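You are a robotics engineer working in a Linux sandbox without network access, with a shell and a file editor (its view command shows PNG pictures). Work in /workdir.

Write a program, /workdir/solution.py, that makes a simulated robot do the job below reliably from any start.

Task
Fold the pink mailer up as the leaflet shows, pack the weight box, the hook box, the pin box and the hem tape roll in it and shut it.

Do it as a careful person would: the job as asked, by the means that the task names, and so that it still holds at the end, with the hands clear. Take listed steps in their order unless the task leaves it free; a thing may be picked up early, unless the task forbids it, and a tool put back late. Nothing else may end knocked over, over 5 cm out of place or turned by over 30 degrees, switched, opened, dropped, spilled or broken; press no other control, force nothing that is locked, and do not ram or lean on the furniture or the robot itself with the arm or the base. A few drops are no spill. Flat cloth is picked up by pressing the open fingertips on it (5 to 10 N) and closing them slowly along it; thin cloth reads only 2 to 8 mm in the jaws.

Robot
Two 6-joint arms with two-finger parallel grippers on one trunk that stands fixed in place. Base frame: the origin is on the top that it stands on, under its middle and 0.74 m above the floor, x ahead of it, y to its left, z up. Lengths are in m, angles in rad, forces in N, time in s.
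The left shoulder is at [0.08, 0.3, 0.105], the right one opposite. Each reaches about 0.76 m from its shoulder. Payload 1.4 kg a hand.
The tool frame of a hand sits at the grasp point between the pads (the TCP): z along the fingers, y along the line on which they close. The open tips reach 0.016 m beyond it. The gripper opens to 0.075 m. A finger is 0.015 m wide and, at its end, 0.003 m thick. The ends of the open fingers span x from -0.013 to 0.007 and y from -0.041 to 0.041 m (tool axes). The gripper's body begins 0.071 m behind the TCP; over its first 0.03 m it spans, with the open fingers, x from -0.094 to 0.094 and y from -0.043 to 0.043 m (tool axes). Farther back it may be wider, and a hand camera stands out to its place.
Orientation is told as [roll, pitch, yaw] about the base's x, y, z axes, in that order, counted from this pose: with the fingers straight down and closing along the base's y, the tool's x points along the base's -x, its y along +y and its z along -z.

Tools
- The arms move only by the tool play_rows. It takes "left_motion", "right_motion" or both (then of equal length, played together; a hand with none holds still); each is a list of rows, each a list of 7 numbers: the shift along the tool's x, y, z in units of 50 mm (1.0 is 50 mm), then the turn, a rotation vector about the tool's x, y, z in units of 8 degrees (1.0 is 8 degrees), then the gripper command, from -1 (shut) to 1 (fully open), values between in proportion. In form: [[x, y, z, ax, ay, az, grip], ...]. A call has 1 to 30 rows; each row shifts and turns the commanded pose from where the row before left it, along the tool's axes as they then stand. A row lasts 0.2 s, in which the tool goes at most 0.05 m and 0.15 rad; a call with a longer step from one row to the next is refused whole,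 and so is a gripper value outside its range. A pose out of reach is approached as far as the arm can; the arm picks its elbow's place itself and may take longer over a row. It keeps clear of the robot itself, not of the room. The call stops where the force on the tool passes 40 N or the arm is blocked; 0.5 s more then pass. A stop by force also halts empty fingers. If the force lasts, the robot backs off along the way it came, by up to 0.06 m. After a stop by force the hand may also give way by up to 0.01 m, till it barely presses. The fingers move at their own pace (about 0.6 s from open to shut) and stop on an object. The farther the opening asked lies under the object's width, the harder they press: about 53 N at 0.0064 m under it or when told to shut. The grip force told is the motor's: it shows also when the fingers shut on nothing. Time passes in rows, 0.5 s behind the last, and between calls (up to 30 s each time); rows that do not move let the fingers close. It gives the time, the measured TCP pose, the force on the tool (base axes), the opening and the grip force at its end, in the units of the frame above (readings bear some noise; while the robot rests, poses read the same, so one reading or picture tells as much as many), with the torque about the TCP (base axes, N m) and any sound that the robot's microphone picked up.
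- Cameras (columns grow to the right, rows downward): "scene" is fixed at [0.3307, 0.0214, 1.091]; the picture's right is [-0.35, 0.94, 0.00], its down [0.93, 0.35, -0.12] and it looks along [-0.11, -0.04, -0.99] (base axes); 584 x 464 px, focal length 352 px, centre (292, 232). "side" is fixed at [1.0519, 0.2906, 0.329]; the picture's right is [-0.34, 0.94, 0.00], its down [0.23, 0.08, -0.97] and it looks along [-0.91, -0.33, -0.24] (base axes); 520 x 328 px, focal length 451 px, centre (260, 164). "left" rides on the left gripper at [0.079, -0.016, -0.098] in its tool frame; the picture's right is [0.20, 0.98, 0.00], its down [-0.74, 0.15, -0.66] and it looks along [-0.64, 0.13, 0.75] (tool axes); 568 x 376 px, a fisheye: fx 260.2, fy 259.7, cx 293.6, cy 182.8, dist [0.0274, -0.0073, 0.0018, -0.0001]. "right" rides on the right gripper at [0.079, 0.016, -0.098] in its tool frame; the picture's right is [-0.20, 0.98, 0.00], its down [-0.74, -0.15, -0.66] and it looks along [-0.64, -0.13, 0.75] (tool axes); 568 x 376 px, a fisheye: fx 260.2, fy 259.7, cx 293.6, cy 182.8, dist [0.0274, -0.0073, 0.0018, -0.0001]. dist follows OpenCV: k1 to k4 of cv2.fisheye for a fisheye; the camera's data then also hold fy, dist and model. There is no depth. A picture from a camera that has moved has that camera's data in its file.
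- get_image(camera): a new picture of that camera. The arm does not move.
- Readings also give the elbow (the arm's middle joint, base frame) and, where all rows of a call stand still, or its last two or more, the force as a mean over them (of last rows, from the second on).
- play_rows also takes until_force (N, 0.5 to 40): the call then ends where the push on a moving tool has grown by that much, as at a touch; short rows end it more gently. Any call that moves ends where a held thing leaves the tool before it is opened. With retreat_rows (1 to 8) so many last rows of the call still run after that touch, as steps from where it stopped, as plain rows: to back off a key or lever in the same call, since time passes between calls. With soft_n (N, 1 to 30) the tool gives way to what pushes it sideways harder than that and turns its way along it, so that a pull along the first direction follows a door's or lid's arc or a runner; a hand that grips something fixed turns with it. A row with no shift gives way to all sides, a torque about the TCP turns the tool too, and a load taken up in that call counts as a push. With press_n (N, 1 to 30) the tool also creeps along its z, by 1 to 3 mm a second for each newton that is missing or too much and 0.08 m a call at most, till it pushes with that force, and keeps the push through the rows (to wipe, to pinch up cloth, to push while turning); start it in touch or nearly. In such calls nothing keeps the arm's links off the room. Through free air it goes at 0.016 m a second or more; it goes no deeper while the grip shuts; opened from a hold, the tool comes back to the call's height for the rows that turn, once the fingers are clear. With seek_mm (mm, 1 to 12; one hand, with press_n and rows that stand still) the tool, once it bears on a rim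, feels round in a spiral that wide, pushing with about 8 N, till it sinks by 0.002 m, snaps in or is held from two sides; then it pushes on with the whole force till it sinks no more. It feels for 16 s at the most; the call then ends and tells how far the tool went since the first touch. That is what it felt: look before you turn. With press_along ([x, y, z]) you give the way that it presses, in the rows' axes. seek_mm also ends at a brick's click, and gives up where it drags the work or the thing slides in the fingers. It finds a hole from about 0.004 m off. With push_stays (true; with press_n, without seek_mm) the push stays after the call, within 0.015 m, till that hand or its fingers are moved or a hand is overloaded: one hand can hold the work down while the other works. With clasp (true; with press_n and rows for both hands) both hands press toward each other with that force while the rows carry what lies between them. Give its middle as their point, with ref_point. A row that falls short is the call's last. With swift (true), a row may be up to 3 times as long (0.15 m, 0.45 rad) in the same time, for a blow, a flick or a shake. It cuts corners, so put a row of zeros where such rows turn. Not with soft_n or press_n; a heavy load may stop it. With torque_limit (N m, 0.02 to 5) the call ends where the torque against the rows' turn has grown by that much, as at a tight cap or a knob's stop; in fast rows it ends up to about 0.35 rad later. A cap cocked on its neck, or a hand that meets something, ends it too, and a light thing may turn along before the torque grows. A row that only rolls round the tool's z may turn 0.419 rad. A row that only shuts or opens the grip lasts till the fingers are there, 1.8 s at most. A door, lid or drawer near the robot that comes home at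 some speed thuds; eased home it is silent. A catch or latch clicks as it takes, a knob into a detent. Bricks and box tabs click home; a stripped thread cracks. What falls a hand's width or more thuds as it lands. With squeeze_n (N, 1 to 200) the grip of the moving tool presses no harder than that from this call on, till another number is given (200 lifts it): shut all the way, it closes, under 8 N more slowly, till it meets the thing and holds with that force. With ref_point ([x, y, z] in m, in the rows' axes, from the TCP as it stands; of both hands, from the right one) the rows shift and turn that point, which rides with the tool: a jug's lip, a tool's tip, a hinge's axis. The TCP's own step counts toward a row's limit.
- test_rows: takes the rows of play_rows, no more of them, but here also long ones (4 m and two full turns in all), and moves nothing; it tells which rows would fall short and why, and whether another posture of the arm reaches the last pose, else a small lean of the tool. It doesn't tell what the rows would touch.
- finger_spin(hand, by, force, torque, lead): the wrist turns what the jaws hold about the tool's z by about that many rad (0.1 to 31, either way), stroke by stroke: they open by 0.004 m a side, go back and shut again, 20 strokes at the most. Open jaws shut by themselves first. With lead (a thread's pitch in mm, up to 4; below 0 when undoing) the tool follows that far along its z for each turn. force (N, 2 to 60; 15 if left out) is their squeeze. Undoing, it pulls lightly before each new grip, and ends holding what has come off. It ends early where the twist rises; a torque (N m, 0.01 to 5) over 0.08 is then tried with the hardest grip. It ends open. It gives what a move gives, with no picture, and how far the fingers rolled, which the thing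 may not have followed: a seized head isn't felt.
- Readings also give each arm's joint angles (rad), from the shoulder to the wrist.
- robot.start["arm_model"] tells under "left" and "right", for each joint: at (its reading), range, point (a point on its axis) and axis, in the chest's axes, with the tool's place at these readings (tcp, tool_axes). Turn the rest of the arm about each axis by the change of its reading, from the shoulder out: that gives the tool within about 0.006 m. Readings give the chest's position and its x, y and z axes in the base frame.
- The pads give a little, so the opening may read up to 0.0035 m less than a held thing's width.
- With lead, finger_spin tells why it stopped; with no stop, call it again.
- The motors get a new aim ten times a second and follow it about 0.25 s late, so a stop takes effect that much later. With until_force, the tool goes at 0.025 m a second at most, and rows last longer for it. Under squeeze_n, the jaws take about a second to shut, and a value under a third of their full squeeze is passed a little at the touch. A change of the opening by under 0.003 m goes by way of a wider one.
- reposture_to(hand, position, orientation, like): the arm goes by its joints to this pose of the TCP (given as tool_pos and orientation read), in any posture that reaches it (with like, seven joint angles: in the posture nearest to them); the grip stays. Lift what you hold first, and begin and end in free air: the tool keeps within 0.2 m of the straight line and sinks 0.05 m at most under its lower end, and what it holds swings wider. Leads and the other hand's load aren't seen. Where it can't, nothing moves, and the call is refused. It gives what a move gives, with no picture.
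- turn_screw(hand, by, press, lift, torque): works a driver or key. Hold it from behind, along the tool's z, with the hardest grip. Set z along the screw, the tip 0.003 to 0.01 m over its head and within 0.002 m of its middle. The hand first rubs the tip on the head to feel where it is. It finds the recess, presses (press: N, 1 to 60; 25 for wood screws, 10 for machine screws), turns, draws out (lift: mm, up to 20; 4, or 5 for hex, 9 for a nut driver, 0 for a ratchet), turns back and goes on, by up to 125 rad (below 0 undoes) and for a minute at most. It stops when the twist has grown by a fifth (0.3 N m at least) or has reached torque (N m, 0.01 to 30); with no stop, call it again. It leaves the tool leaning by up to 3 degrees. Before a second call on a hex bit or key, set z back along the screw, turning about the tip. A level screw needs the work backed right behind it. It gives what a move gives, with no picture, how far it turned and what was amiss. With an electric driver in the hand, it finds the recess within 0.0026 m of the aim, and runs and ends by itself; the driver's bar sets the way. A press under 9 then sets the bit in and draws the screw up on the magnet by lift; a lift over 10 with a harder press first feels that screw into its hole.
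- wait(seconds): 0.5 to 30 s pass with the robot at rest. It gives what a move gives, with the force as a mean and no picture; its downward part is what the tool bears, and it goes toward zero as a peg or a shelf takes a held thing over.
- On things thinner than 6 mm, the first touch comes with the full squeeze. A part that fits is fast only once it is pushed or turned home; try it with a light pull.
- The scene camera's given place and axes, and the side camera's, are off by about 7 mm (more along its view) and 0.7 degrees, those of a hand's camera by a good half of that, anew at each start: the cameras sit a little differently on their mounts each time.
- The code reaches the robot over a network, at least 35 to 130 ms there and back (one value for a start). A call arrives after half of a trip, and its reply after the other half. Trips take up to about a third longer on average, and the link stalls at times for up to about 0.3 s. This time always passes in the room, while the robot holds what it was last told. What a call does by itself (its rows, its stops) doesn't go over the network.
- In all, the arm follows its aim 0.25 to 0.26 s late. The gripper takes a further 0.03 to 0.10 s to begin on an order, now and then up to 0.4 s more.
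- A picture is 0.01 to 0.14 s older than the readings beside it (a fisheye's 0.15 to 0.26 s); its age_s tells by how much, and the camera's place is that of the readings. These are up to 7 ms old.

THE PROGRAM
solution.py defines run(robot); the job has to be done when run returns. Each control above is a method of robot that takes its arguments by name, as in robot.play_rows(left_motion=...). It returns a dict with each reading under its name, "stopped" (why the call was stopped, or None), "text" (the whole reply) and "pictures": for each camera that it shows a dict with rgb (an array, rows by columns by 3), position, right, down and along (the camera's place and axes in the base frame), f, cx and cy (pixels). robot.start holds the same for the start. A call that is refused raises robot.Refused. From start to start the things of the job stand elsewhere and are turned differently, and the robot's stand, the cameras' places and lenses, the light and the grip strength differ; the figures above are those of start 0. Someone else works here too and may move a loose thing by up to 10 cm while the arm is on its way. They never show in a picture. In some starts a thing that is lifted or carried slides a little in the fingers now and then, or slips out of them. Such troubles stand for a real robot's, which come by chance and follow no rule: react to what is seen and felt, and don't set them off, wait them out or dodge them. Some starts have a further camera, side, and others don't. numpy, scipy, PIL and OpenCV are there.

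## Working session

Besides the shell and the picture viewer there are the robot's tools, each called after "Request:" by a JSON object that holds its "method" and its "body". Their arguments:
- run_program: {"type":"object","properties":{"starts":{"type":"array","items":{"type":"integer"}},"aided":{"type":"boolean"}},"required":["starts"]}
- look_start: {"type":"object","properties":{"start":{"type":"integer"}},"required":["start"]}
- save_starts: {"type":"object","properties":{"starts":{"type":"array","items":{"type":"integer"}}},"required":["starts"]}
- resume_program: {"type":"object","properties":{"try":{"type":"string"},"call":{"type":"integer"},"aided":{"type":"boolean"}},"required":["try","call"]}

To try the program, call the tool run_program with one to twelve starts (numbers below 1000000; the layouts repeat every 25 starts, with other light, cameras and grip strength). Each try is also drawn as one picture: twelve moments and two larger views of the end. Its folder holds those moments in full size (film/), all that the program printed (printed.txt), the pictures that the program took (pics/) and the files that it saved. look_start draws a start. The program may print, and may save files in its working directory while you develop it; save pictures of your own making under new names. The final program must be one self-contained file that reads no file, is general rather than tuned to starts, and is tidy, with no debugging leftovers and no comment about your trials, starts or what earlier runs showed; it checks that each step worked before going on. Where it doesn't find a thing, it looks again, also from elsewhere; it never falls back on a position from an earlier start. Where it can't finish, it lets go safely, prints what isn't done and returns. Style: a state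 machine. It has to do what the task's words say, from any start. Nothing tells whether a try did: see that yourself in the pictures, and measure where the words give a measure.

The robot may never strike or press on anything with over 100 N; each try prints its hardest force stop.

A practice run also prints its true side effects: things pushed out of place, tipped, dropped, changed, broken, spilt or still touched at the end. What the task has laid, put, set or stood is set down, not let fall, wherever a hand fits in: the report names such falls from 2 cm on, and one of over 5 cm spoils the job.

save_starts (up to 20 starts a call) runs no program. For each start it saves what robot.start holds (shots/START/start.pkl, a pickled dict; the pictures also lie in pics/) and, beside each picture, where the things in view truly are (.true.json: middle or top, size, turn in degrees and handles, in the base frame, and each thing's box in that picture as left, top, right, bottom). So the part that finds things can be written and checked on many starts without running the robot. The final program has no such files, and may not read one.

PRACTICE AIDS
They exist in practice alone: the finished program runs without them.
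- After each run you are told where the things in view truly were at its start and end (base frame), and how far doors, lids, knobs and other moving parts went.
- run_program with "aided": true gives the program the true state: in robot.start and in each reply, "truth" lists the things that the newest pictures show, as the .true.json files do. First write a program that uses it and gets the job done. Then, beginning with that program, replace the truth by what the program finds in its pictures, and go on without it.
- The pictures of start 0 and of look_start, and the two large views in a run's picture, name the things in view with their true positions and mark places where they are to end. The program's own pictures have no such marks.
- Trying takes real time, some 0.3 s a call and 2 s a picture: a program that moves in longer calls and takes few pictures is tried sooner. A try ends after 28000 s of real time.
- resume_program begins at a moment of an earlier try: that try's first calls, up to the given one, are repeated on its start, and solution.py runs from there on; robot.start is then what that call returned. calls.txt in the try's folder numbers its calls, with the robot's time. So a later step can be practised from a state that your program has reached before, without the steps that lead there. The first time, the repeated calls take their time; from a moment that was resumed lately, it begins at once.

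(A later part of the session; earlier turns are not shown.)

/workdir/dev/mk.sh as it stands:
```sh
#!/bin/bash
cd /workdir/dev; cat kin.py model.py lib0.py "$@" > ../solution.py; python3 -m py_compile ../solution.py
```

```bash
cd /workdir/src; cat a_geometry.py b_arm.py c_mailer.py
```

```text
"""Fold the pink mailer, pack the four sewing notions into it and shut it.

Lengths are in millimetres and converted only where the robot is called.
"""
import cv2
import numpy as np
from scipy.spatial.transform import Rotation

SIDES = ('left', 'right')
OTHER = {'left': 'right', 'right': 'left'}
EX, EY, EZ = np.eye(3)
DOWN = np.diag([-1.0, 1.0, -1.0])


class Trouble(Exception):
    """A step could not be carried out."""


# ---------------------------------------------------------------- geometry

def vec(*values):
    return np.array(values, float)


def unit(v):
    v = np.asarray(v, float)
    return v / np.linalg.norm(v)


def sind(degrees):
    return np.sin(np.radians(degrees))


def cosd(degrees):
    return np.cos(np.radians(degrees))


def wrap(degrees):
    return (degrees + 180) % 360 - 180


def turn(rotation_vector):
    return cv2.Rodrigues(np.asarray(rotation_vector, float))[0]


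def turn_vector(matrix):
    return Rotation.from_matrix(matrix).as_rotvec()


def about(axis, degrees):
    return turn(np.asarray(axis, float) * np.radians(degrees))


def about_axis(index, radians):
    """Rotations about the x, y or z axis for an array of angles."""
    radians = np.asarray(radians, float)
    i, j = (index + 1) % 3, (index + 2) % 3
    out = np.zeros(radians.shape + (3, 3))
    out[..., index, index] = 1
    out[..., i, i] = out[..., j, j] = np.cos(radians)
    out[..., j, i] = np.sin(radians)
    out[..., i, j] = -np.sin(radians)
    return out


def lean(heading, tilt, camera):
    """Tool axes with the fingers tilted from straight down toward a heading.

    Before the tilt, the hand's camera stands out toward the heading `camera`.
    """
    return about([sind(heading), -cosd(heading), 0], tilt) @ about(EZ, camera + 180) @ DOWN


class Frame:
    """A rigid placement: axes R and origin p."""

    def __init__(self, R=np.eye(3), p=(0, 0, 0)):
        self.R, self.p = np.array(R, float), np.array(p, float)

    @staticmethod
    def flat(x, y, yaw):
        return Frame(about(EZ, yaw), (x, y, 0))

    @property
    def yaw(self):
        return np.degrees(np.arctan2(self.R[1, 0], self.R[0, 0]))

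    def __call__(self, points):
        return np.asarray(points, float) @ self.R.T + self.p

    def __matmul__(self, other):
        return Frame(self.R @ other.R, self(other.p))

    def inverse(self):
        return Frame(self.R.T, -self.R.T @ self.p)

    def local(self, points):
        return (np.asarray(points, float) - self.p) @ self.R


# ---------------------------------------------------------------- the arms
# Joints: heading, shoulder, elbow, wrist pitch, wrist yaw, roll.

BASE = {'left': vec(60, 300, 0), 'right': vec(60, -300, 0)}
MIRROR = {'left': -1, 'right': 1}
SHOULDER = vec(20, 0, 105)
UPPER_ARM = 264.0
FOREARM = vec(-60, 0, 245)
WRIST = 74.0
HAND = vec(44, 0, 166)
LOW = vec(-2.5, -1.53, 0.04, -1.535, -1.535, -2.059)
HIGH = vec(2.5, 2.05, 3.05, 1.535, 1.535, 2.059)
STIFFNESS = vec(80, 80, 80, 10, 10, 10) * 1000
DRAG = np.radians([0.22, 0.5, 0.5, 0.4, 0.38, 0.4])
FULL_GAP = 75.0
TIP = vec(-1, 0, 16)
POST_RADIUS = 32.0


def link_frames(side, joints):
    """Axes and origins of turret, upper arm, forearm, wrist and tool."""
    q = np.atleast_2d(joints)
    turret = about_axis(2, q[:, 0])
    upper, fore, wrist = (turret @ about_axis(1, q[:, 1:k].sum(1)) for k in (2, 3, 4))
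    tool = wrist @ about_axis(0, q[:, 4]) @ about_axis(2, q[:, 5])
    shoulder = BASE[side] + turret @ SHOULDER
    elbow = shoulder + upper[:, :, 2] * UPPER_ARM
    pitch = elbow + fore @ FOREARM
    tcp = pitch + wrist[:, :, 2] * WRIST + tool @ HAND
    return [(turret, shoulder), (upper, shoulder), (fore, elbow), (wrist, pitch), (tool, tcp)]


def tool_frame(side, joints):
    R, p = link_frames(side, joints)[-1]
    return Frame(R[0], p[0])


def joint_axes(side, joints):
    """The direction of each joint's axis, and a point on it."""
    _, (upper, shoulder), (_, elbow), (wrist, pitch), (tool, _) = ((R[0], p[0]) for R, p in link_frames(side, joints))
    centre = pitch + wrist[:, 2] * WRIST
    return (np.array([EZ, upper[:, 1], upper[:, 1], upper[:, 1], wrist[:, 0], tool[:, 2]]),
            np.array([BASE[side], shoulder, elbow, pitch, centre, centre]))


def point_motion(side, joints, point):
    """How a point on the hand moves with each joint (6 by 3)."""
    axes, places = joint_axes(side, joints)
    return np.cross(axes, point - places)


def solve_joints(side, R, p):
    """Joints for tool poses, and how far (rad) each posture is inside the limits."""
    R, p = np.reshape(R, (-1, 3, 3)), np.reshape(p, (-1, 3))
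    centre = p - R @ HAND - BASE[side]
    heading = np.arctan2(centre[:, 1], centre[:, 0])
    local = about_axis(2, -heading) @ R
    pitch = np.arctan2(local[:, 0, 2], local[:, 2, 2])
    pitch = (pitch + 1) % (2 * np.pi) - 1
    yaw = -np.arcsin(np.clip(local[:, 1, 2], -1, 1))
    rest = about_axis(0, -yaw) @ about_axis(1, -pitch) @ local
    roll = np.arctan2(rest[:, 1, 0], rest[:, 0, 0])
    out = np.hypot(centre[:, 0], centre[:, 1]) - WRIST * np.sin(pitch) - SHOULDER[0]
    up = centre[:, 2] - WRIST * np.cos(pitch) - SHOULDER[2]
    fore = np.linalg.norm(FOREARM)
    cosine = (out ** 2 + up ** 2 - UPPER_ARM ** 2 - fore ** 2) / (2 * UPPER_ARM * fore)
    bend = np.arccos(np.clip(cosine, -1, 1))
    shoulder = np.arctan2(out, up) - np.arctan2(fore * np.sin(bend), UPPER_ARM + fore * np.cos(bend))
    elbow = bend + np.arctan2(-FOREARM[0], FOREARM[2])
    q = np.column_stack([heading, shoulder, elbow, pitch - shoulder - elbow, yaw, roll])
    room = np.minimum(q - LOW, HIGH - q).min(1)
    return q, np.minimum(room, 2 * (0.97 - cosine))


def finger_balls():
    balls = []
    for z, thick, back in ((13, 4, -8), (7, 5, -12), (0, 6, -19), (-8, 7, -27), (-17, 10, -36),
                           (-28, 14, -47), (-41, 19, -60), (-56, 26, -82)):
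        r = thick / 2
        count = int(np.ceil((7 - back - thick) / max(1.3 * thick, 9))) + 1
        balls += [(x, r, z, r) for x in np.linspace(back + r, 7 - r, count)]
    return np.array(balls + [(-86, 9, -65, 9), (-86, 20, -65, 9), (-1, 20, -65, 8)], float)


FINGER = finger_balls()
PALM = np.array([(x, y, -83, 14) for x in (-81, -56, -31, -7) for y in (-30, 0, 30)]
                + [(-44, 0, -115, 31), (-44, 0, -148, 32), (-82, 0, -108, 17)], float)
CAMERA = np.array([(x, 0.12 * x + 5, -118, 8) for x in (-2, 14, 30, 46, 62)] + [(86, 17, -110, 19)], float)
LINKS = [np.array(balls, float) for balls in (
    [(-20, 0, -80, 40), (-15, 0, -40, 40), (0, 18, 0, 38), (0, -18, 0, 38)],
    [(0, 0, z, 36) for z in (45, 90, 135, 180, 222)] + [(0, 16, 264, 38), (0, -16, 264, 38)],
    [(-40, 0, 25, 40)] + [(-60, 0, z, 33) for z in (60, 105, 150, 195)] + [(-60, 12, 245, 35), (-60, -12, 245, 35)],
    [(-20, 0, 35, 34), (-45, 0, 74, 35), (-5, 0, 70, 33)])]
FINGER_COUNT = 2 * len(FINGER)
HAND_COUNT = FINGER_COUNT + len(PALM) + len(CAMERA)
RADII = np.concatenate([part[:, 3] for part in [FINGER, FINGER, PALM, CAMERA] + LINKS])
MARGINS = np.concatenate([0.17 * (TIP[2] - FINGER[:, 2])] * 2 + [np.full(len(RADII) - FINGER_COUNT, 15.0)])
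MOVING = np.r_[0:HAND_COUNT, HAND_COUNT + len(LINKS[0]):len(RADII)]
TURRET = slice(HAND_COUNT, HAND_COUNT + len(LINKS[0]) + len(LINKS[1]))


def arm_balls(side, joints, gaps):
    """Centres of the balls that stand for an arm, for each posture."""
    frames = link_frames(side, joints)
    count = len(frames[0][0])
    finger = FINGER[:, :3] + np.broadcast_to(gaps, count)[:, None, None] / 2 * EY
    fixed = np.vstack([PALM[:, :3], CAMERA[:, :3] * [1, MIRROR[side], 1]])
    hand = np.concatenate([finger, finger * [1, -1, 1], np.broadcast_to(fixed, (count,) + fixed.shape)], 1)
    parts = [hand] + [link[:, :3] for link in LINKS]
    return np.concatenate([part @ R.transpose(0, 2, 1) + p[:, None]
                           for part, (R, p) in zip(parts, frames[-1:] + frames[:-1])], 1)


def ball_gaps(a, a_radii, b, b_radii):
    """The least gap between two sets of balls, for each posture."""
    square = (a ** 2).sum(-1)[..., :, None] + (b ** 2).sum(-1)[..., None, :] - 2 * a @ np.swapaxes(b, -1, -2)
    return (np.sqrt(np.maximum(square, 0)) - a_radii[:, None] - b_radii).min((-1, -2))


def robot_gaps(balls, other_balls=None):
    """The least gap to the camera post, the arm's own turret and the other arm's postures."""
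    post = (np.hypot(balls[..., 0], balls[..., 1]) - RADII - POST_RADIUS).min(-1)
    own = ball_gaps(balls[:, :HAND_COUNT], RADII[:HAND_COUNT], balls[:, TURRET], RADII[TURRET])
    gaps = np.minimum(post, own)
    for other in () if other_balls is None else other_balls:
        gaps = np.minimum(gaps, ball_gaps(balls, RADII, other, RADII))
    return gaps


# ---------------------------------------------------------------- the mailer
# Its frame: the origin under the floor's middle, x along the front wall, y toward the lid.

CARD = 3.0
HALF_LENGTH, HALF_WIDTH = 98.0, 64.0
EAR_HINGE, WING_HINGE = 95.0, 87.0
TOP_HINGE, INNER_HINGE, FLAP_END = 163.5, 170.5, 233.0
LID_HINGE, TUCK_HINGE = 129.3, 254.0
END = {'left': -1, 'right': 1}


class Panel:
    """A piece of card: its outline on the flat blank and the crease that carries it."""

    def __init__(self, outline, parent=None, hinge=(0, 0), outward=(1, 0)):
        self.outline = np.column_stack([np.array(outline, float), np.full(len(outline), CARD / 2)])
        self.rim = np.vstack([np.linspace(a, b, int(np.linalg.norm(b - a) / 30) + 1, endpoint=False)
                              for a, b in zip(self.outline, np.roll(self.outline, -1, 0))])
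        self.parent = parent
        self.hinge = vec(*hinge, CARD / 2)
        self.outward = vec(*outward, 0)
        self.axis = np.cross(self.outward, EZ)
        self.low, self.high = self.outline.min(0) - EZ * CARD / 2, self.outline.max(0) + EZ * CARD / 2


def rectangle(x0, x1, y0, y1):
    return [(x0, y0), (x1, y0), (x1, y1), (x0, y1)]


def symmetric(half):
    return half + [(-x, y) for x, y in reversed(half)]


def cut_blank():
    panels = {
        'floor': Panel(rectangle(-HALF_LENGTH, HALF_LENGTH, -HALF_WIDTH, HALF_WIDTH)),
        'front wall': Panel(symmetric([(EAR_HINGE, -HALF_WIDTH), (EAR_HINGE, -128.5), (10.5, -128.5), (8.5, -122),
                                       (3.5, -118.5)]), 'floor', (0, -HALF_WIDTH), (0, -1)),
        'back wall': Panel(rectangle(-EAR_HINGE, EAR_HINGE, HALF_WIDTH, LID_HINGE),
                           'floor', (0, HALF_WIDTH), (0, 1)),
        'lid': Panel(rectangle(-WING_HINGE, WING_HINGE, LID_HINGE, TUCK_HINGE),
                     'back wall', (0, LID_HINGE), (0, 1)),
        'tuck flap': Panel(symmetric([(80, TUCK_HINGE), (80, 288), (77, 300), (69, 309), (57, 312)]),
                           'lid', (0, TUCK_HINGE), (0, 1)),
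    }
    ear = [(EAR_HINGE, 67.5), (152, 67.5), (152, 111), (128, 126), (EAR_HINGE, 127)]
    wing = [(WING_HINGE, 131), (97, 135), (107, 142), (118, 154), (137, 186), (137, 228), (WING_HINGE, 247)]
    for side, s in END.items():
        def add(name, outline, parent, hinge):
            panels[f'{side} {name}'] = Panel([(s * x, y) for x, y in outline], parent, (s * hinge, 0), (s, 0))
        add('front ear', [(x, -y) for x, y in ear], 'front wall', EAR_HINGE)
        add('back ear', ear, 'back wall', EAR_HINGE)
        add('outer wall', rectangle(HALF_LENGTH, TOP_HINGE, -66, 66), 'floor', HALF_LENGTH)
        add('wall top', rectangle(TOP_HINGE, INNER_HINGE, -62, 62), f'{side} outer wall', TOP_HINGE)
        add('inner wall', rectangle(INNER_HINGE, FLAP_END, -61.5, 61.5), f'{side} wall top', INNER_HINGE)
        add('lid wing', wing, 'lid', WING_HINGE)
    return panels


PANELS = cut_blank()
CREASES = list(PANELS)[1:]


def spring_back(peak):
    """The angle at which a crease comes to rest after a fold as far as `peak`."""
    return 0.55 * max(0.0, peak - 12)


def crease_torque(name, angle):
    """What it takes (N mm) to fold a crease this far for the first time."""
    panel = PANELS[name]
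    return 1.3 * np.ptp(panel.outline @ panel.axis) * np.radians(angle - spring_back(angle))


class Mailer:
    """Where the mailer lies and how far (degrees) each crease is folded."""

    def __init__(self, frame, angles=None):
        self.frame = frame
        self.angles = {**dict.fromkeys(CREASES, 0.0), **(angles or {})}

    def folded(self, angles):
        return Mailer(self.frame, {**self.angles, **angles})

    def panel_frames(self):
        """For each panel, the placement that takes its flat outline to where it is."""
        frames = {'floor': self.frame}
        for name in CREASES:
            panel = PANELS[name]
            R = about(panel.axis, self.angles[name])
            frames[name] = frames[panel.parent] @ Frame(R, panel.hinge - R @ panel.hinge)
        return frames

    def moved(self, frame):
        return Mailer(frame, self.angles)

    def rim_points(self):
        return np.vstack([frame(PANELS[name].rim) for name, frame in self.panel_frames().items()])

    def blocks(self, without=()):
        return [(frame, PANELS[name].low, PANELS[name].high)
                for name, frame in self.panel_frames().items() if name not in without]


def block_gaps(balls, radii, blocks):
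    """The least gap between balls and blocks (placement, low corner, high corner)."""
    gaps = np.full(balls.shape[:-1], np.inf)
    for frame, low, high in blocks:
        local = frame.local(balls)
        gaps = np.minimum(gaps, np.linalg.norm(local - np.clip(local, low, high), axis=-1))
    return (gaps - radii).min(-1)
```

```bash
cd /workdir/src; cat d_motion.py e_plan.py
```

```text
# ---------------------------------------------------------------- moving

ROW_TURN = 0.115
FAST, STEADY, SLOW = 38.0, 10.0, 4.0


class Aim:
    """A tool pose to pass through, with the finger gap, the pace (mm a row) and the fingertips' push (N)."""

    def __init__(self, pose, gap, step=STEADY, push=(0, 0, 0)):
        self.pose, self.gap, self.step, self.push = pose, gap, step, np.array(push, float)


def between(start, end, share):
    """The tool pose a share of the way from one to another, the fingertips going straight."""
    R = start.R @ turn(turn_vector(start.R.T @ end.R) * share)
    return Frame(R, start(TIP) * (1 - share) + end(TIP) * share - R @ TIP)


def row_count(start, end, step, swing=ROW_TURN):
    distance = max(np.linalg.norm(end.p - start.p), np.linalg.norm(end(TIP) - start(TIP)))
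    return max(1, int(np.ceil(max(distance / step, np.linalg.norm(turn_vector(start.R.T @ end.R)) / swing))))


def joint_line(a, b, step=0.07):
    return np.linspace(a, b, int(np.abs(b - a).max() / step) + 2)


def joints_of(side, pose):
    return solve_joints(side, pose.R, pose.p)[0][0]


class Rig:
    """The two arms. Poses are true ones: the joints' bias, drag and give are made up for."""

    def __init__(self, robot):
        self.robot = robot
        self.reply = robot.start
        self.bias = {side: np.zeros(6) for side in SIDES}
        self.slack = {side: np.zeros(6) for side in SIDES}
        self.sent, self.told = {}, {}
        for side in SIDES:
            self.take_over(side, min(FULL_GAP, self.gap(side)))
        self.random = np.random.default_rng(0)

    def take_over(self, side, gap):
        self.sent[side] = self.read(side)
        self.told[side] = Aim(self.pose(side), gap)

    def read(self, side):
        R = Rotation.from_euler('xyz', self.reply[f'{side}_orientation']).as_matrix() @ DOWN
        return Frame(R, 1000 * np.array(self.reply[f'{side}_tool_pos']))

    def gap(self, side):
        return 1000 * self.reply[f'{side}_finger_gap']

    def joints(self, side):
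        return joints_of(side, self.read(side)) + self.bias[side]

    def pose(self, side):
        return tool_frame(side, self.joints(side))

    def balls(self, side):
        return arm_balls(side, self.joints(side), self.gap(side))

    def call(self, name, **arguments):
        try:
            return getattr(self.robot, name)(**arguments)
        except self.robot.Refused as refusal:
            raise Trouble(f'{name} was refused: {refusal}')

    def rest(self, seconds=0.5):
        self.reply = self.call('wait', seconds=seconds)

    def rows(self, side, way):
        """One aim for each row of a way."""
        last, rows = self.told[side], []
        for aim in way:
            count = max(row_count(last.pose, aim.pose, aim.step), int(np.linalg.norm(aim.push - last.push) / 3))
            for share in np.arange(1, count + 1) / count:
                rows.append(Aim(between(last.pose, aim.pose, share), last.gap + (aim.gap - last.gap) * share,
                                aim.step, last.push + (aim.push - last.push) * share))
            last = aim
        return rows

    def command(self, side, aim):
        """The pose to ask for so that the soft, dragging joints come to rest at the aim."""
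        q = joints_of(side, aim.pose)
        self.slack[side] = np.clip(self.slack[side] + 3 * (q - joints_of(side, self.told[side].pose)) / DRAG, -1, 1)
        self.told[side] = aim
        give = point_motion(side, q, aim.pose(TIP)) @ aim.push / STIFFNESS
        return tool_frame(side, np.clip(q - self.bias[side] + DRAG * self.slack[side] + give, LOW, HIGH))

    def play(self, rows, **options):
        """Play rows of aims for one hand or both; the shorter list waits at its end."""
        motions = {side: [] for side in rows}
        for k in range(max(map(len, rows.values()))):
            aims = {side: some[min(k, len(some) - 1)] for side, some in rows.items()}
            goals = {side: self.command(side, aim) for side, aim in aims.items()}
            for left in range(max(row_count(self.sent[side], goals[side], 48, 0.147) for side in rows), 0, -1):
                for side, aim in aims.items():
                    pose, self.sent[side] = self.sent[side], between(self.sent[side], goals[side], 1 / left)
                    spin = np.degrees(turn_vector(pose.R.T @ self.sent[side].R))
                    grip = np.clip(2 * aim.gap / FULL_GAP - 1, -1, 1)
                    motions[side].append([float(v) for v in (*pose.local(self.sent[side].p) / 50, *spin / 8, grip)])
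        for first in range(0, max(map(len, motions.values())), 30):
            part = {f'{side}_motion': motion[first:first + 30] for side, motion in motions.items()}
            self.reply = self.call('play_rows', **part, **options)
            why = self.reply['stopped'] or next((key for key in self.reply if 'out of reach' in key), None)
            if why:
                for side in SIDES if self.reply['stopped'] else rows:
                    self.take_over(side, self.told[side].gap)
                raise Trouble(f'the arm was held up: {why}')

    def move(self, side, way, **options):
        self.play({side: self.rows(side, way)}, **options)

    def load(self, side):
        """The push (N) that would explain how far the fingertips are from where they were sent."""
        q = self.joints(side)
        torque = (joints_of(side, self.sent[side]) + self.bias[side] - q) * STIFFNESS
        noise = DRAG * STIFFNESS
        motion = point_motion(side, q, self.pose(side)(TIP))
        return np.linalg.lstsq(motion / noise[:, None], torque / noise, rcond=None)[0]

    def clearance(self, side, joints, gap, blocks, other=None):
        """Gaps to the table and the things on it, and to the robot, for each posture."""
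        balls = arm_balls(side, joints, gap)
        things = block_gaps(balls[:, MOVING], RADII[MOVING], blocks)
        return things, robot_gaps(balls, self.balls(OTHER[side]) if other is None else other)

    def route(self, side, start, goal, gap, blocks, margin=18.0):
        """Postures that lead through free air from one posture to another."""
        ends = self.clearance(side, np.array([start, goal]), gap, blocks)

        def free(a, b):
            q = joint_line(a, b)
            away = [np.abs(q - end).max(1) * 120 for end in (start, goal)]
            for gaps, at_ends, wanted in zip(self.clearance(side, q, gap, blocks), ends, (margin, 25.0)):
                if (gaps < np.minimum(wanted, np.minimum(at_ends[0] + away[0] / 3, at_ends[1] + away[1] / 3) - 2)).any():
                    return False
            return True

        def shifted(q, shifts):
            pose = tool_frame(side, q)
            moved, room = solve_joints(side, [pose.R] * len(shifts), pose.p + np.array(shifts))
            return list(np.clip(moved, LOW + 0.03, HIGH - 0.03)[room > -0.3])

        if free(start, goal):
            return [start, goal]
        trees = []
        for end in (start, goal):
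            back = -tool_frame(side, end).R[:, 2]
            ways = [way * reach for reach in (40, 90, 150) for way in (EZ, back, unit(EZ + back))]
            trees.append([[end]] + [[end, q] for q in shifted(end, ways) if free(end, q)])

        def length(chain):
            return np.abs(np.diff(chain, axis=0)).max(1).sum()

        for chain in sorted((a + b[::-1] for a in trees[0] for b in trees[1]), key=length)[1:40]:
            if all(free(a, b) for a, b in zip(chain, chain[1:])):
                return chain
        for attempt in range(300):
            via = start + (goal - start) * self.random.uniform(size=6) + self.random.normal(size=6) * 0.35
            via = np.clip(via - vec(0, 0.25, 0.2, 0, 0, 0), LOW + 0.1, HIGH - 0.1)
            via[2] = max(via[2], 0.7)
            if min(gaps[0] for gaps in self.clearance(side, via, gap, blocks)) < 25:
                continue
            reached = []
            for tree in trees:
                nearest = sorted(tree, key=lambda chain: np.abs(chain[-1] - via).max())[:3]
                reached.append(next((chain + [via] for chain in nearest if free(chain[-1], via)), None))
                if reached[-1]:
                    tree.append(reached[-1])
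            if all(reached):
                return reached[0] + reached[1][-2::-1]
        raise Trouble(f'no free way for the {side} arm')

    def travel_rows(self, side, goal, gap, blocks, margin=18.0):
        last = self.told[side].pose
        (start, end), room = solve_joints(side, [last.R, goal.R], [last.p, goal.p])
        if room[1] < 0:
            raise Trouble(f'a pose is out of the {side} arm\'s reach')
        widest = max(gap, self.told[side].gap)
        chain = self.route(side, np.clip(start, LOW + 0.01, HIGH - 0.01), end, widest, blocks, margin)
        way = []
        for a, b in zip(chain, chain[1:]):
            fine = [tool_frame(side, q) for q in joint_line(a, b, 0.015)]
            for here, ahead in zip(fine, fine[1:] + [None]):
                if ahead is None or row_count(last, ahead, FAST) > 1:
                    way.append(Aim(here, gap, FAST))
                    last = here
        return self.rows(side, way)

    def travel(self, side, goal, gap, blocks, margin=18.0):
        self.play({side: self.travel_rows(side, goal, gap, blocks, margin)})


# ---------------------------------------------------------------- choosing postures

ANY_AXES = np.array([lean(heading, tilt, camera)
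                     for tilt, count in ((0, 1), (12, 6), (24, 12), (36, 16), (48, 20), (60, 24))
                     for heading in np.arange(count) * 360 / count for camera in range(0, 360, 24)])


def shortfall(values, wanted, scale):
    return (np.maximum(0, wanted - values) / scale) ** 2


def at_tip(R, point):
    """The tool pose that has the middle between the fingertips at a point."""
    return Frame(R, point - R @ TIP)


def rate(side, axes, tips, gap, blocks, others=None):
    """Joints for tool axes and fingertip places, and how cramped each posture is."""
    q, room = solve_joints(side, axes, tips - axes @ TIP)
    cost = np.full(len(q), np.inf)
    ok = room > 0.07
    if ok.any():
        balls = arm_balls(side, q[ok], gap)
        cost[ok] = (shortfall(room[ok], 0.3, 0.12) + shortfall(robot_gaps(balls, others), 35, 5)
                    + shortfall(block_gaps(balls[:, MOVING], (RADII + MARGINS)[MOVING], blocks), 0, 2.5))
    return q, cost


def cheapest_chain(states, costs, weights):
    """One state from each stage, so that the states' costs and the steps between them are least."""
    total, back, last = None, [], None
    for stage, cost in zip(states, costs):
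        keep = np.argsort(cost)[:min(450, np.isfinite(cost).sum())]
        if not len(keep):
            raise Trouble('a place is out of reach')
        here = stage[keep] * weights
        if last is None:
            total, came = cost[keep], None
        else:
            steps = total[:, None] + ((last[:, None] - here) ** 2).sum(-1)
            total, came = steps.min(0) + cost[keep], steps.argmin(0)
        back.append((keep, came))
        last = here
    index, chain = total.argmin(), []
    for keep, came in reversed(back):
        chain.append(keep[index])
        index = index if came is None else came[index]
    return chain[::-1], total.min()


class Stop:
    """A place for the shut fingertips, what is in the way there, and how they push."""

    def __init__(self, point, blocks, step=STEADY, push=(0, 0, 0)):
        self.point, self.blocks, self.step, self.push = point, blocks, step, np.array(push, float)


def plan_stroke(side, stops, others=None):
    """Aims that lead the shut fingertips through the stops with the hand well clear, and their cost."""
    rated = [rate(side, ANY_AXES, stop.point, 0, stop.blocks, others) for stop in stops]
    costs = [cost + (np.linalg.norm(np.cross(ANY_AXES @ HAND, stop.push), axis=1) / 900) ** 2
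             for stop, (_, cost) in zip(stops, rated)]
    chain, cost = cheapest_chain([q for q, _ in rated], costs, vec(3, 3, 3, 3, 3, 2.2))
    print('   stroke', side, round(cost), [round(c[k]) for c, k in zip(costs, chain)], [describe(ANY_AXES[k]) for k in chain])
    return [Aim(at_tip(ANY_AXES[k], stop.point), 0, stop.step, stop.push) for k, stop in zip(chain, stops)], cost


def swept_balls(side, aims):
    poses = [aim.pose for aim in aims]
    q, _ = solve_joints(side, [pose.R for pose in poses], [pose.p for pose in poses])
    return arm_balls(side, q, np.array([aim.gap for aim in aims]))


def describe(R):
    z = R[:, 2]
    return '%d>%d c%d' % (round(np.degrees(np.arccos(-z[2]))), np.degrees(np.arctan2(z[1], z[0])), np.degrees(np.arctan2(R[1, 0], R[0, 0])))
```

```bash
cd /workdir/src; cat f_job.py dev_rig.py dev_job.py x4.py
```

```text
# ---------------------------------------------------------------- the job

BALANCE = vec(0, 50, 0)
FRICTION = 0.6
REST_POSE = {side: Frame(lean(0, 10, 180), (330, -MIRROR[side] * 300, 150)) for side in SIDES}
BEHIND = -5.0


class Job:
    def __init__(self, rig, edge, tray, mailer):
        self.rig, self.edge, self.tray, self.mailer = rig, edge, tray, mailer

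    def blocks(self, mailer=None, without=()):
        table = (self.edge, vec(-2000, 0, -100), vec(2000, 2000, 0))
        return [table, self.tray] + (mailer or self.mailer).blocks(without)

    def go(self, side, pose, gap=0.0):
        self.rig.travel(side, pose, gap, self.blocks())

    def park(self, side):
        self.go(side, REST_POSE[side], self.rig.told[side].gap)

    def withdraw(self, side, distance=40.0):
        told = self.rig.told[side]
        self.rig.move(side, [Aim(told.pose, told.gap), Aim(told.pose @ Frame(p=-EZ * distance), told.gap, 20)])

    def press(self, side, points, force, blocks, others=None):
        """Set the shut fingertips down on the first point, in a posture that suits all the points."""
        cost = sum(rate(side, ANY_AXES, point + EZ * 3, 0, blocks, others)[1] for point in points)
        cost = cost + (np.linalg.norm(np.cross(ANY_AXES @ HAND, EZ), axis=1) / 70) ** 2
        R = ANY_AXES[cost.argmin()]
        print('   press', side, round(cost.min()), describe(R))
        self.go(side, at_tip(R, points[0] + EZ * 24))
        down = at_tip(R, points[0] - EZ * 5)
        self.rig.move(side, [Aim(down, 0, SLOW), Aim(down, 0, SLOW, -EZ * force)])
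        return R

    def drag_to_edge(self):
        """Slide the blank till the front wall juts out over the table's edge."""
        here, base = self.edge.local(self.mailer.frame.p), self.edge.local(BASE['right'])
        goal = self.edge(vec(max(here[0], base[0] + 207), HALF_WIDTH + 16, 0))
        for attempt in range(4):
            shift = goal - self.mailer.frame.p
            if np.linalg.norm(shift) < 9:
                return
            way = unit(shift)
            point = self.mailer.frame(BALANCE) + way * 60 + EZ * CARD
            R = self.press('left', [point, point + shift], 7, self.blocks(), self.rig.balls('right'))
            push = way * 10 * FRICTION - EZ * 7
            self.rig.move('left', [Aim(at_tip(R, point - EZ * 5), 0, push=push)])
            while (goal - self.mailer.frame.p) @ way > 4 and self.mailer.frame.local(point)[1] > -58:
                point = point + way * min(40, 1.3 * (goal - self.mailer.frame.p) @ way + 3)
                self.rig.move('left', [Aim(at_tip(R, point - EZ * 5), 0, 6, push)])
                self.look(f"tip {self.rig.pose('left')(TIP) - point} load {self.rig.load('left')}")
            self.rig.move('left', [Aim(self.rig.told['left'].pose, 0, push=-EZ * 3)])
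            self.withdraw('left', 30)
            self.look()

    def fold_stops(self, crease, path, panel=None, mailer=None):
        """Stops for (angle, x, y, z): the crease's angle, and the fingertips' place on the flat blank."""
        stops, hinge = [], PANELS[crease]
        for angle, *point in path:
            state = (mailer or self.mailer).folded({crease: angle})
            frame = state.panel_frames()[crease]
            lever = (point - hinge.hinge) @ hinge.outward
            force = crease_torque(crease, angle) / lever if angle > self.mailer.angles[crease] else 0
            stops.append(Stop(frame(point), self.blocks(state), STEADY, frame.R[:, 2] * force))
        return stops

    def raise_front_wall(self, peak=142):
        x = 45
        path = [(0, x, -150, 25), (0, x, -146, -20), (0, x, -121, -24), (30, x, -114, -14), (60, x, -112, BEHIND),
                (90, x, -112, BEHIND), (115, x, -112, BEHIND), (peak, x, -112, BEHIND)]
        path += [(105, x, -114, -9), (spring_back(peak), x, -125, -22)]
        stops = self.fold_stops('front wall', path)
        for stop in stops[-2:]:
            stop.push *= 0
        aims, _ = plan_stroke('right', stops)
        self.press('left', [self.mailer.frame((x - 10, 15, CARD))], 8,
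                   self.blocks(self.mailer.folded({'front wall': peak})), swept_balls('right', aims[4:8]))
        aims, _ = plan_stroke('right', stops, self.rig.balls('left'))
        self.go('right', aims[0].pose)
        self.run('right', aims[1:])
        self.withdraw('right')
        self.withdraw('left')

    def crowding(self, mailer, centres, yaw):
        """How badly the mailer would fit at each centre: clear of the tray and the robot, and safe on the table."""
        turned = Frame.flat(0, 0, yaw)
        points = mailer.moved(turned).rim_points() + centres[:, None]
        raised = points[:, points[0, :, 2] > 12, :2]
        robot = np.min([np.linalg.norm(raised - foot[:2], axis=-1).min(1) - radius
                        for foot, radius in ((vec(0, 0), POST_RADIUS), (BASE['left'], 42), (BASE['right'], 42))], 0)
        tray = block_gaps(points, 0, [self.tray])
        inside = np.minimum(*(self.edge.local(centres + turned(point))[:, 1] for point in (vec(0, -20, 0), BALANCE)))
        return shortfall(robot, 25, 4) + shortfall(tray, 14, 2.5) + shortfall(inside, 42, 3)

    def way_to(self, centre, yaw):
        """Places through which the mailer can turn to a yaw and get as near to a centre as there is room for."""
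        start = self.mailer.frame
        sweep = (yaw - start.yaw + 90) % 360 - 90
        yaws = start.yaw + np.linspace(0, sweep, int(abs(sweep) / 15) + 2)
        grid = np.mgrid[-140:141:10, -140:141:10, 0:1].reshape(3, -1).T + vec(*centre, 0)
        grid = grid[self.edge.local(grid)[:, 1] > 40]
        away = ((grid[:, :2] - centre) ** 2).sum(1)
        costs = [self.crowding(self.mailer, grid, one) + away / (20 if one == yaws[-1] else 120) ** 2 for one in yaws[1:]]
        chain, cost = cheapest_chain([start.p[None]] + [grid] * len(costs), [np.zeros(1)] + costs, 1 / 25)
        print('   way', round(cost), [(*grid[k, :2].astype(int).tolist(), round(c[k])) for k, c in zip(chain[1:], costs)])
        return [start] + [Frame.flat(*grid[k, :2], one) for k, one in zip(chain[1:], yaws[1:])]

    def handle_grips(self, ends=(-1, 1), tilts=(-24, -12, 0, 12, 24, 36)):
        """Grips on the upright front wall, in the mailer's frame; a positive tilt leans the hand toward the nearer end."""
        return [at_tip(lean(90 + 90 * end, tilt, camera), vec(end * 50, -HALF_WIDTH, 36))
                for end in ends for tilt in tilts for camera in (0, 180)]

    def grip_costs(self, side, grips, frames, others=None):
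        """How cramped each grip is with the mailer at each of the places."""
        costs = []
        for frame in frames:
            blocks = self.blocks(self.mailer.moved(frame), without=('front wall',))
            axes, tips = np.array([frame.R @ grip.R for grip in grips]), frame([grip(TIP) for grip in grips])
            costs.append(rate(side, axes, tips, 20, blocks, others)[1])
        return np.array(costs)

    def take_handle(self, side, grip):
        """Grip the front wall, which stands it upright."""
        lean_out = (90 - self.mailer.angles['front wall'])
        pose = self.mailer.frame @ Frame(p=-EY * 45 * sind(lean_out)) @ grip
        self.go(side, pose @ Frame(p=-EZ * 48), 48)
        self.rig.move(side, [Aim(pose, 48, 12)])
        self.rig.move(side, [Aim(pose, 22), Aim(pose, 10), Aim(pose, 0), Aim(pose, 0), Aim(self.mailer.frame @ grip, 0, 6)])
        print('   gap', self.rig.gap(side))
        self.mailer = self.mailer.folded({'front wall': 90})

    def carry(self, side, grip, frames):
        raised = [Aim(Frame(p=EZ * 2) @ frame @ grip, 0, 18) for frame in frames]
        self.rig.move(side, raised + [Aim(frames[-1] @ grip, 0)])
        self.mailer = self.mailer.moved(frames[-1])

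    def let_go(self, side, gap=45.0):
        pose = self.rig.told[side].pose
        pose = Frame(p=-self.mailer.frame.R[:, 1] * 8) @ pose
        self.rig.move(side, [Aim(pose, gap), Aim(pose, gap), Aim(pose, gap), Aim(pose @ Frame(p=-EZ * 50), gap, 20)])

    def turn_round(self):
        """Turn the blank by its front wall till the lid points away from the robot, where it has room to rise."""
        frames = self.way_to(vec(215, -105), 270)
        first, second = self.handle_grips(), self.handle_grips((-1,), (24,))
        early = np.cumsum(self.grip_costs('right', first, frames), 0)
        late = np.cumsum(self.grip_costs('left', second, frames[::-1]), 0)[::-1]
        swap = (early.min(1) + late.min(1)).argmin()
        print('   swap', swap, early.min(1).round(), late.min(1).round())
        self.park('left')
        grip = first[early[swap].argmin()]
        self.take_handle('right', grip)
        self.carry('right', grip, frames[:swap + 1])
        self.look('carried')
        self.let_go('right')
        self.park('right')
        self.look('let go')
        grip = second[late[swap].argmin()]
        self.take_handle('left', grip)
        self.carry('left', grip, frames[swap:])

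    def raise_back_wall(self, peak=142):
        x = 50
        path = [(0, 168, 210, 25), (0, 160, 210, -20), (0, 128, 208, -24), (22, 122, 200, -16), (42, 105, 175, -14),
                (58, 75, 135, -12), (72, x, 114, BEHIND), (95, x, 112, BEHIND), (118, x, 112, BEHIND),
                (peak, x, 112, BEHIND), (105, x, 114, -9), (75, 100, 130, -25), (spring_back(peak) - 8, 165, 150, -30)]
        stops = self.fold_stops('back wall', path)
        for stop in stops[-3:]:
            stop.push *= 0
        aims, _ = plan_stroke('right', stops, self.rig.balls('left'))
        self.go('right', aims[0].pose)
        self.run('right', aims[1:])
        self.withdraw('right')

    def run(self, side, aims):
        self.rig.move(side, aims)


import pickle, builtins, time
_out = open('out.txt', 'w')
def print(*a, **k):
    builtins.print(*a, **k, file=_out, flush=True)
np.set_printoptions(precision=1, suppress=True, linewidth=200)
LOG = []
SHORT = {n: ''.join(w[0] for w in n.split()) if n != 'lid' else 'lid' for n in CREASES}
class Spy:
    """Wraps the robot: logs every call and keeps the newest truth."""
    def __init__(self, robot):
        self.robot, self.start, self.Refused = robot, robot.start, robot.Refused
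        self.n = 0; self.angles = dict.fromkeys(CREASES, 0.0); self.things = {}; self.fresh = set(); self.last = robot.start
        self.take(robot.start); LOG.append(dict(n=0, name='start', r=robot.start))
    def take(self, r):
        self.fresh = set()
        for t in r.get('truth') or []:
            self.things[t['name']] = t
            if t['name'].startswith('pink') and 'now' in t: self.angles[t['name'][12:]] = t['now']; self.fresh.add(t['name'][12:])
    def __getattr__(self, name):
        def call(**kw):
            r = getattr(self.robot, name)(**kw); self.n += 1; self.take(r)
            if 'left_tool_pos' in r: self.last = r
            LOG.append(dict(n=self.n, name=name, kw=kw, r=r, last=self.last, angles=dict(self.angles), fresh=set(self.fresh)))
            odd = [k + ': ' + str(r[k])[:150] for k in r if not (k.startswith(('left_', 'right_', 'chest')) or 'joints allow' in k or k in ('text', 't', 'truth', 'pictures', 'stopped', 'stops so far', 'arm_model', 'taken'))]
            if r.get('stopped') or odd: print('   !', self.n, r.get('stopped'), odd)
            return r
        return call
    def mailer(self):
        t = self.things['pink mailer']
        return Mailer(Frame.flat(t['centre'][0] * 1e3, t['centre'][1] * 1e3, t['yaw']), self.angles)
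    def tell(self, tag=''):
        t = self.things.get('pink mailer')
        if t: print(f'  [{self.n} t={self.last["t"]:.0f}] {tag}', [round(v * 1e3) for v in t['centre']], t['yaw'], 'tilt', t['tilt'], ' '.join(f'{SHORT[k]}={v:.0f}' for k, v in self.angles.items() if abs(v) > 1.5 and k in self.fresh))
BIASES={(402,228):([-3.1,.3,1.8,.1,-1.7,2.],[-1,.3,.8,-1.3,-1.4,1.1]),(529,265):([-1.4,.65,1.05,.35,-.85,1.45],[-.45,-1.7,3.2,-3.7,1.6,-1.9]),
  (121,525):([.1,1,-.8,.7,1.6,-1.2],[-1,.1,0,-.8,-1.1,-.9])}
BIAS={s:np.zeros(6) for s in SIDES}
def aided_job(spy):
    t=spy.things['notions order tray']; key=tuple(round(v*1e3) for v in t['centre'][:2]); rig=Rig(spy)
    if key in BIASES: BIAS.update(right=np.radians(BIASES[key][0]),left=np.radians(BIASES[key][1]))
    rig.bias=BIAS
    for s in SIDES: rig.take_over(s,rig.told[s].gap)
    tray=(Frame.flat(*key,t['yaw']),vec(-103,-80,0),vec(103,80,26))
    edge=Frame.flat(318,90,90) if key[1]>500 else Frame.flat(225,-225,45) if key!=(324,191) else Frame.flat(260,-260,45)
    return rig,edge,tray
def run(robot):
    spy = Spy(robot)
    try:
        main(spy)
    finally:
        pickle.dump(LOG, open('log.pkl', 'wb'))
def dev_job(spy):
    rig,edge,tray=aided_job(spy); job=Job(rig,edge,tray,spy.mailer())
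    def look(tag=''):
        spy.tell(tag)
        if not isinstance(spy.robot,globals().get('Fake',int)): job.mailer=spy.mailer()
    def run(side,aims):
        for k,a in enumerate(aims):
            rig.move(side,[a]); spy.tell(f'{k} err {job.mailer.frame.R.T@(rig.pose(side)(TIP)-a.pose(TIP))} load {job.mailer.frame.R.T@rig.load(side)} |{np.linalg.norm(a.push):.1f}|')
    job.run=run; job.look=look; job.fake=isinstance(spy.robot,globals().get('Fake',int))
    return job
def main(spy):
    job=dev_job(spy)
    if job.fake:
        h=job.edge.local(job.mailer.frame.p); job.mailer.frame.p=job.edge(vec(max(h[0],job.edge.local(BASE['right'])[0]+207),80,0))
    job.drag_to_edge(); job.look('dragged')
    job.raise_front_wall(); job.look('front')
    if job.fake: job.mailer=job.mailer.folded({'front wall':70})
    job.turn_round(); job.look('turned'); job.raise_back_wall(); job.look('back')
```

View /workdir/start0/pics/000_scene.png

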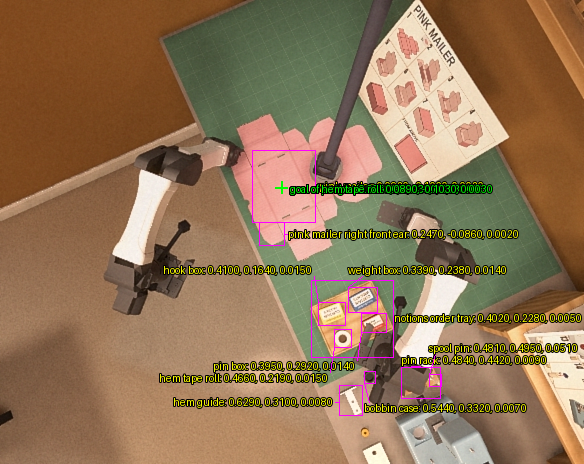

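```bash
cd /workdir; ls; ls runs 2>/dev/null | tail -20; cat src/fake.py src/mk.sh src/o.sh src/lg.py; nproc; free -g
```

```text
__pycache__
dev
pics
runs
shots
solution.py
src
start0
013_start4
014_start4
015_start4
016_start0
016_start6
017_start6
018_start2
019_start2
020_start29
020_start4
021_start4
022_start4
023_start4
024_start0
024_start11
024_start6
025_start0
026_start0
027_start4
028_start0
"""Kinematic stand-in for the robot, to dry-run solution.py offline."""
import pickle,sys,numpy as np
exec(open('/workdir/solution.py').read())
import sys; _out=sys.stdout
class Fake:
    class Refused(Exception): pass
    def __init__(self,start):
        self.start=start; self.r=dict(start); rig=Rig(self); self.T={s:rig.read(s) for s in SIDES}; self.r['stopped']=None
    def put(self,s,T,gap):
        q,room=solve_joints(s,T.R,T.p); q=q[0]; m=MIRROR[s]
        if room[0]<0: print('   FAKE: out of reach',s,np.round(q,2).tolist())
        self.T[s]=T; self.r[s+'_tool_pos']=list(T.p/1e3); self.r[s+'_orientation']=list(Rotation.from_matrix(T.R@DOWN).as_euler('xyz'))
        self.r[s+'_joint angles']=[m*q[0],q[1],0,q[2],q[3],m*q[4]+np.pi/2,m*q[5]]; self.r[s+'_finger_gap']=gap/1e3
    def play_rows(self,left_motion=None,right_motion=None,**kw):
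        n=len(left_motion or right_motion); worst=1e9; low=1e9
        for k in range(n):
            for s,m in (('left',left_motion),('right',right_motion)):
                if m:
                    r=np.array(m[k]); assert np.linalg.norm(r[:3])<=1 and np.linalg.norm(r[3:6])*np.radians(8)<=.15
                    self.put(s,self.T[s]@Frame(turn(r[3:6]*np.radians(8)),r[:3]*50),(r[6]+1)*37.5)
            rig=Rig.__new__(Rig); rig.reply=self.r; rig.bias=BIAS; b={s:rig.balls(s) for s in SIDES}
            worst=min(worst,robot_gaps(b['left'],b['right'])[0],robot_gaps(b['right'])[0])
            low=min(low,*[(b[s][0,FINGER_COUNT:HAND_COUNT,2]-RADII[FINGER_COUNT:HAND_COUNT]).min() for s in SIDES])
        if worst<20 or low<8: print('   FAKE: robot gap %.0f, table gap %.0f'%(worst,low))
        self.r['t']+=n*.2+.6; self.r=dict(self.r); return self.r
    def wait(self,seconds): self.r['t']+=seconds; return self.r
    def get_image(self,camera): return dict(pictures={camera:self.start['pictures'][camera]},truth=self.r.get('truth'))
def load_start(arg):
    import json,glob
    if ':' in arg:
        d,n=arg.split(':'); L=pickle.load(open(glob.glob(f'/workdir/runs/{d}*/log.pkl')[0],'rb')); e=[e for e in L if e['n']==int(n)][0]
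        return {**L[0]['r'],**e['last'],'pictures':L[0]['r']['pictures']}
    s=pickle.load(open(f'/workdir/shots/{arg}/start.pkl','rb')); s['truth']=sum([json.load(open(f))['things'] for f in glob.glob(f'/workdir/shots/{arg}/pics/*.true.json')],[]); return s
if __name__=='__main__':
    for a in sys.argv[1:]:
        f=Fake(load_start(a)); t=time.time(); main(Spy(f)); print('robot time',round(f.r['t']),'cpu',round(time.time()-t,1))
#!/bin/bash
cd /workdir/src; cat [a-z]_*.py dev_rig.py dev_job.py "$@" > ../solution.py; python3 -m py_compile ../solution.py
#!/bin/bash
# print out.txt of the newest n runs
for d in $(ls -d /workdir/runs/* | sort -V | tail -${1:-1}); do echo $d; cat $d/out.txt | cut -c1-${2:-230}; done
"""lg.py RUN first last : print logged calls"""
import sys,pickle,glob,numpy as np
for f in ('a_geometry','b_arm','c_mailer'): exec(open(f+'.py').read())
np.set_printoptions(precision=1,suppress=True,linewidth=200)
L=pickle.load(open(glob.glob(f'../runs/{sys.argv[1]}*/log.pkl')[0],'rb'))
for e in L:
    if int(sys.argv[2])<=e['n']<=int(sys.argv[3]) and 'kw' in e:
        r=e['last']; m=[t for t in e['r'].get('truth',[]) if t['name']=='pink mailer']
        print(e['n'],e['name'],{k:len(v) if isinstance(v,list) else v for k,v in e['kw'].items()},*[f"{s[0]} {np.array(r[s+'_tool_pos'])*1e3} F{np.array(r[s+'_wrist_force'])} g{r[s+'_finger_gap']*1e3:.1f}" for s in SIDES],m and (m[0]['centre'],m[0]['yaw']))
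2
               total        used        free      shared  buff/cache   available
Mem:               3           0           3           0           0           3
Swap:              0           0           0
```

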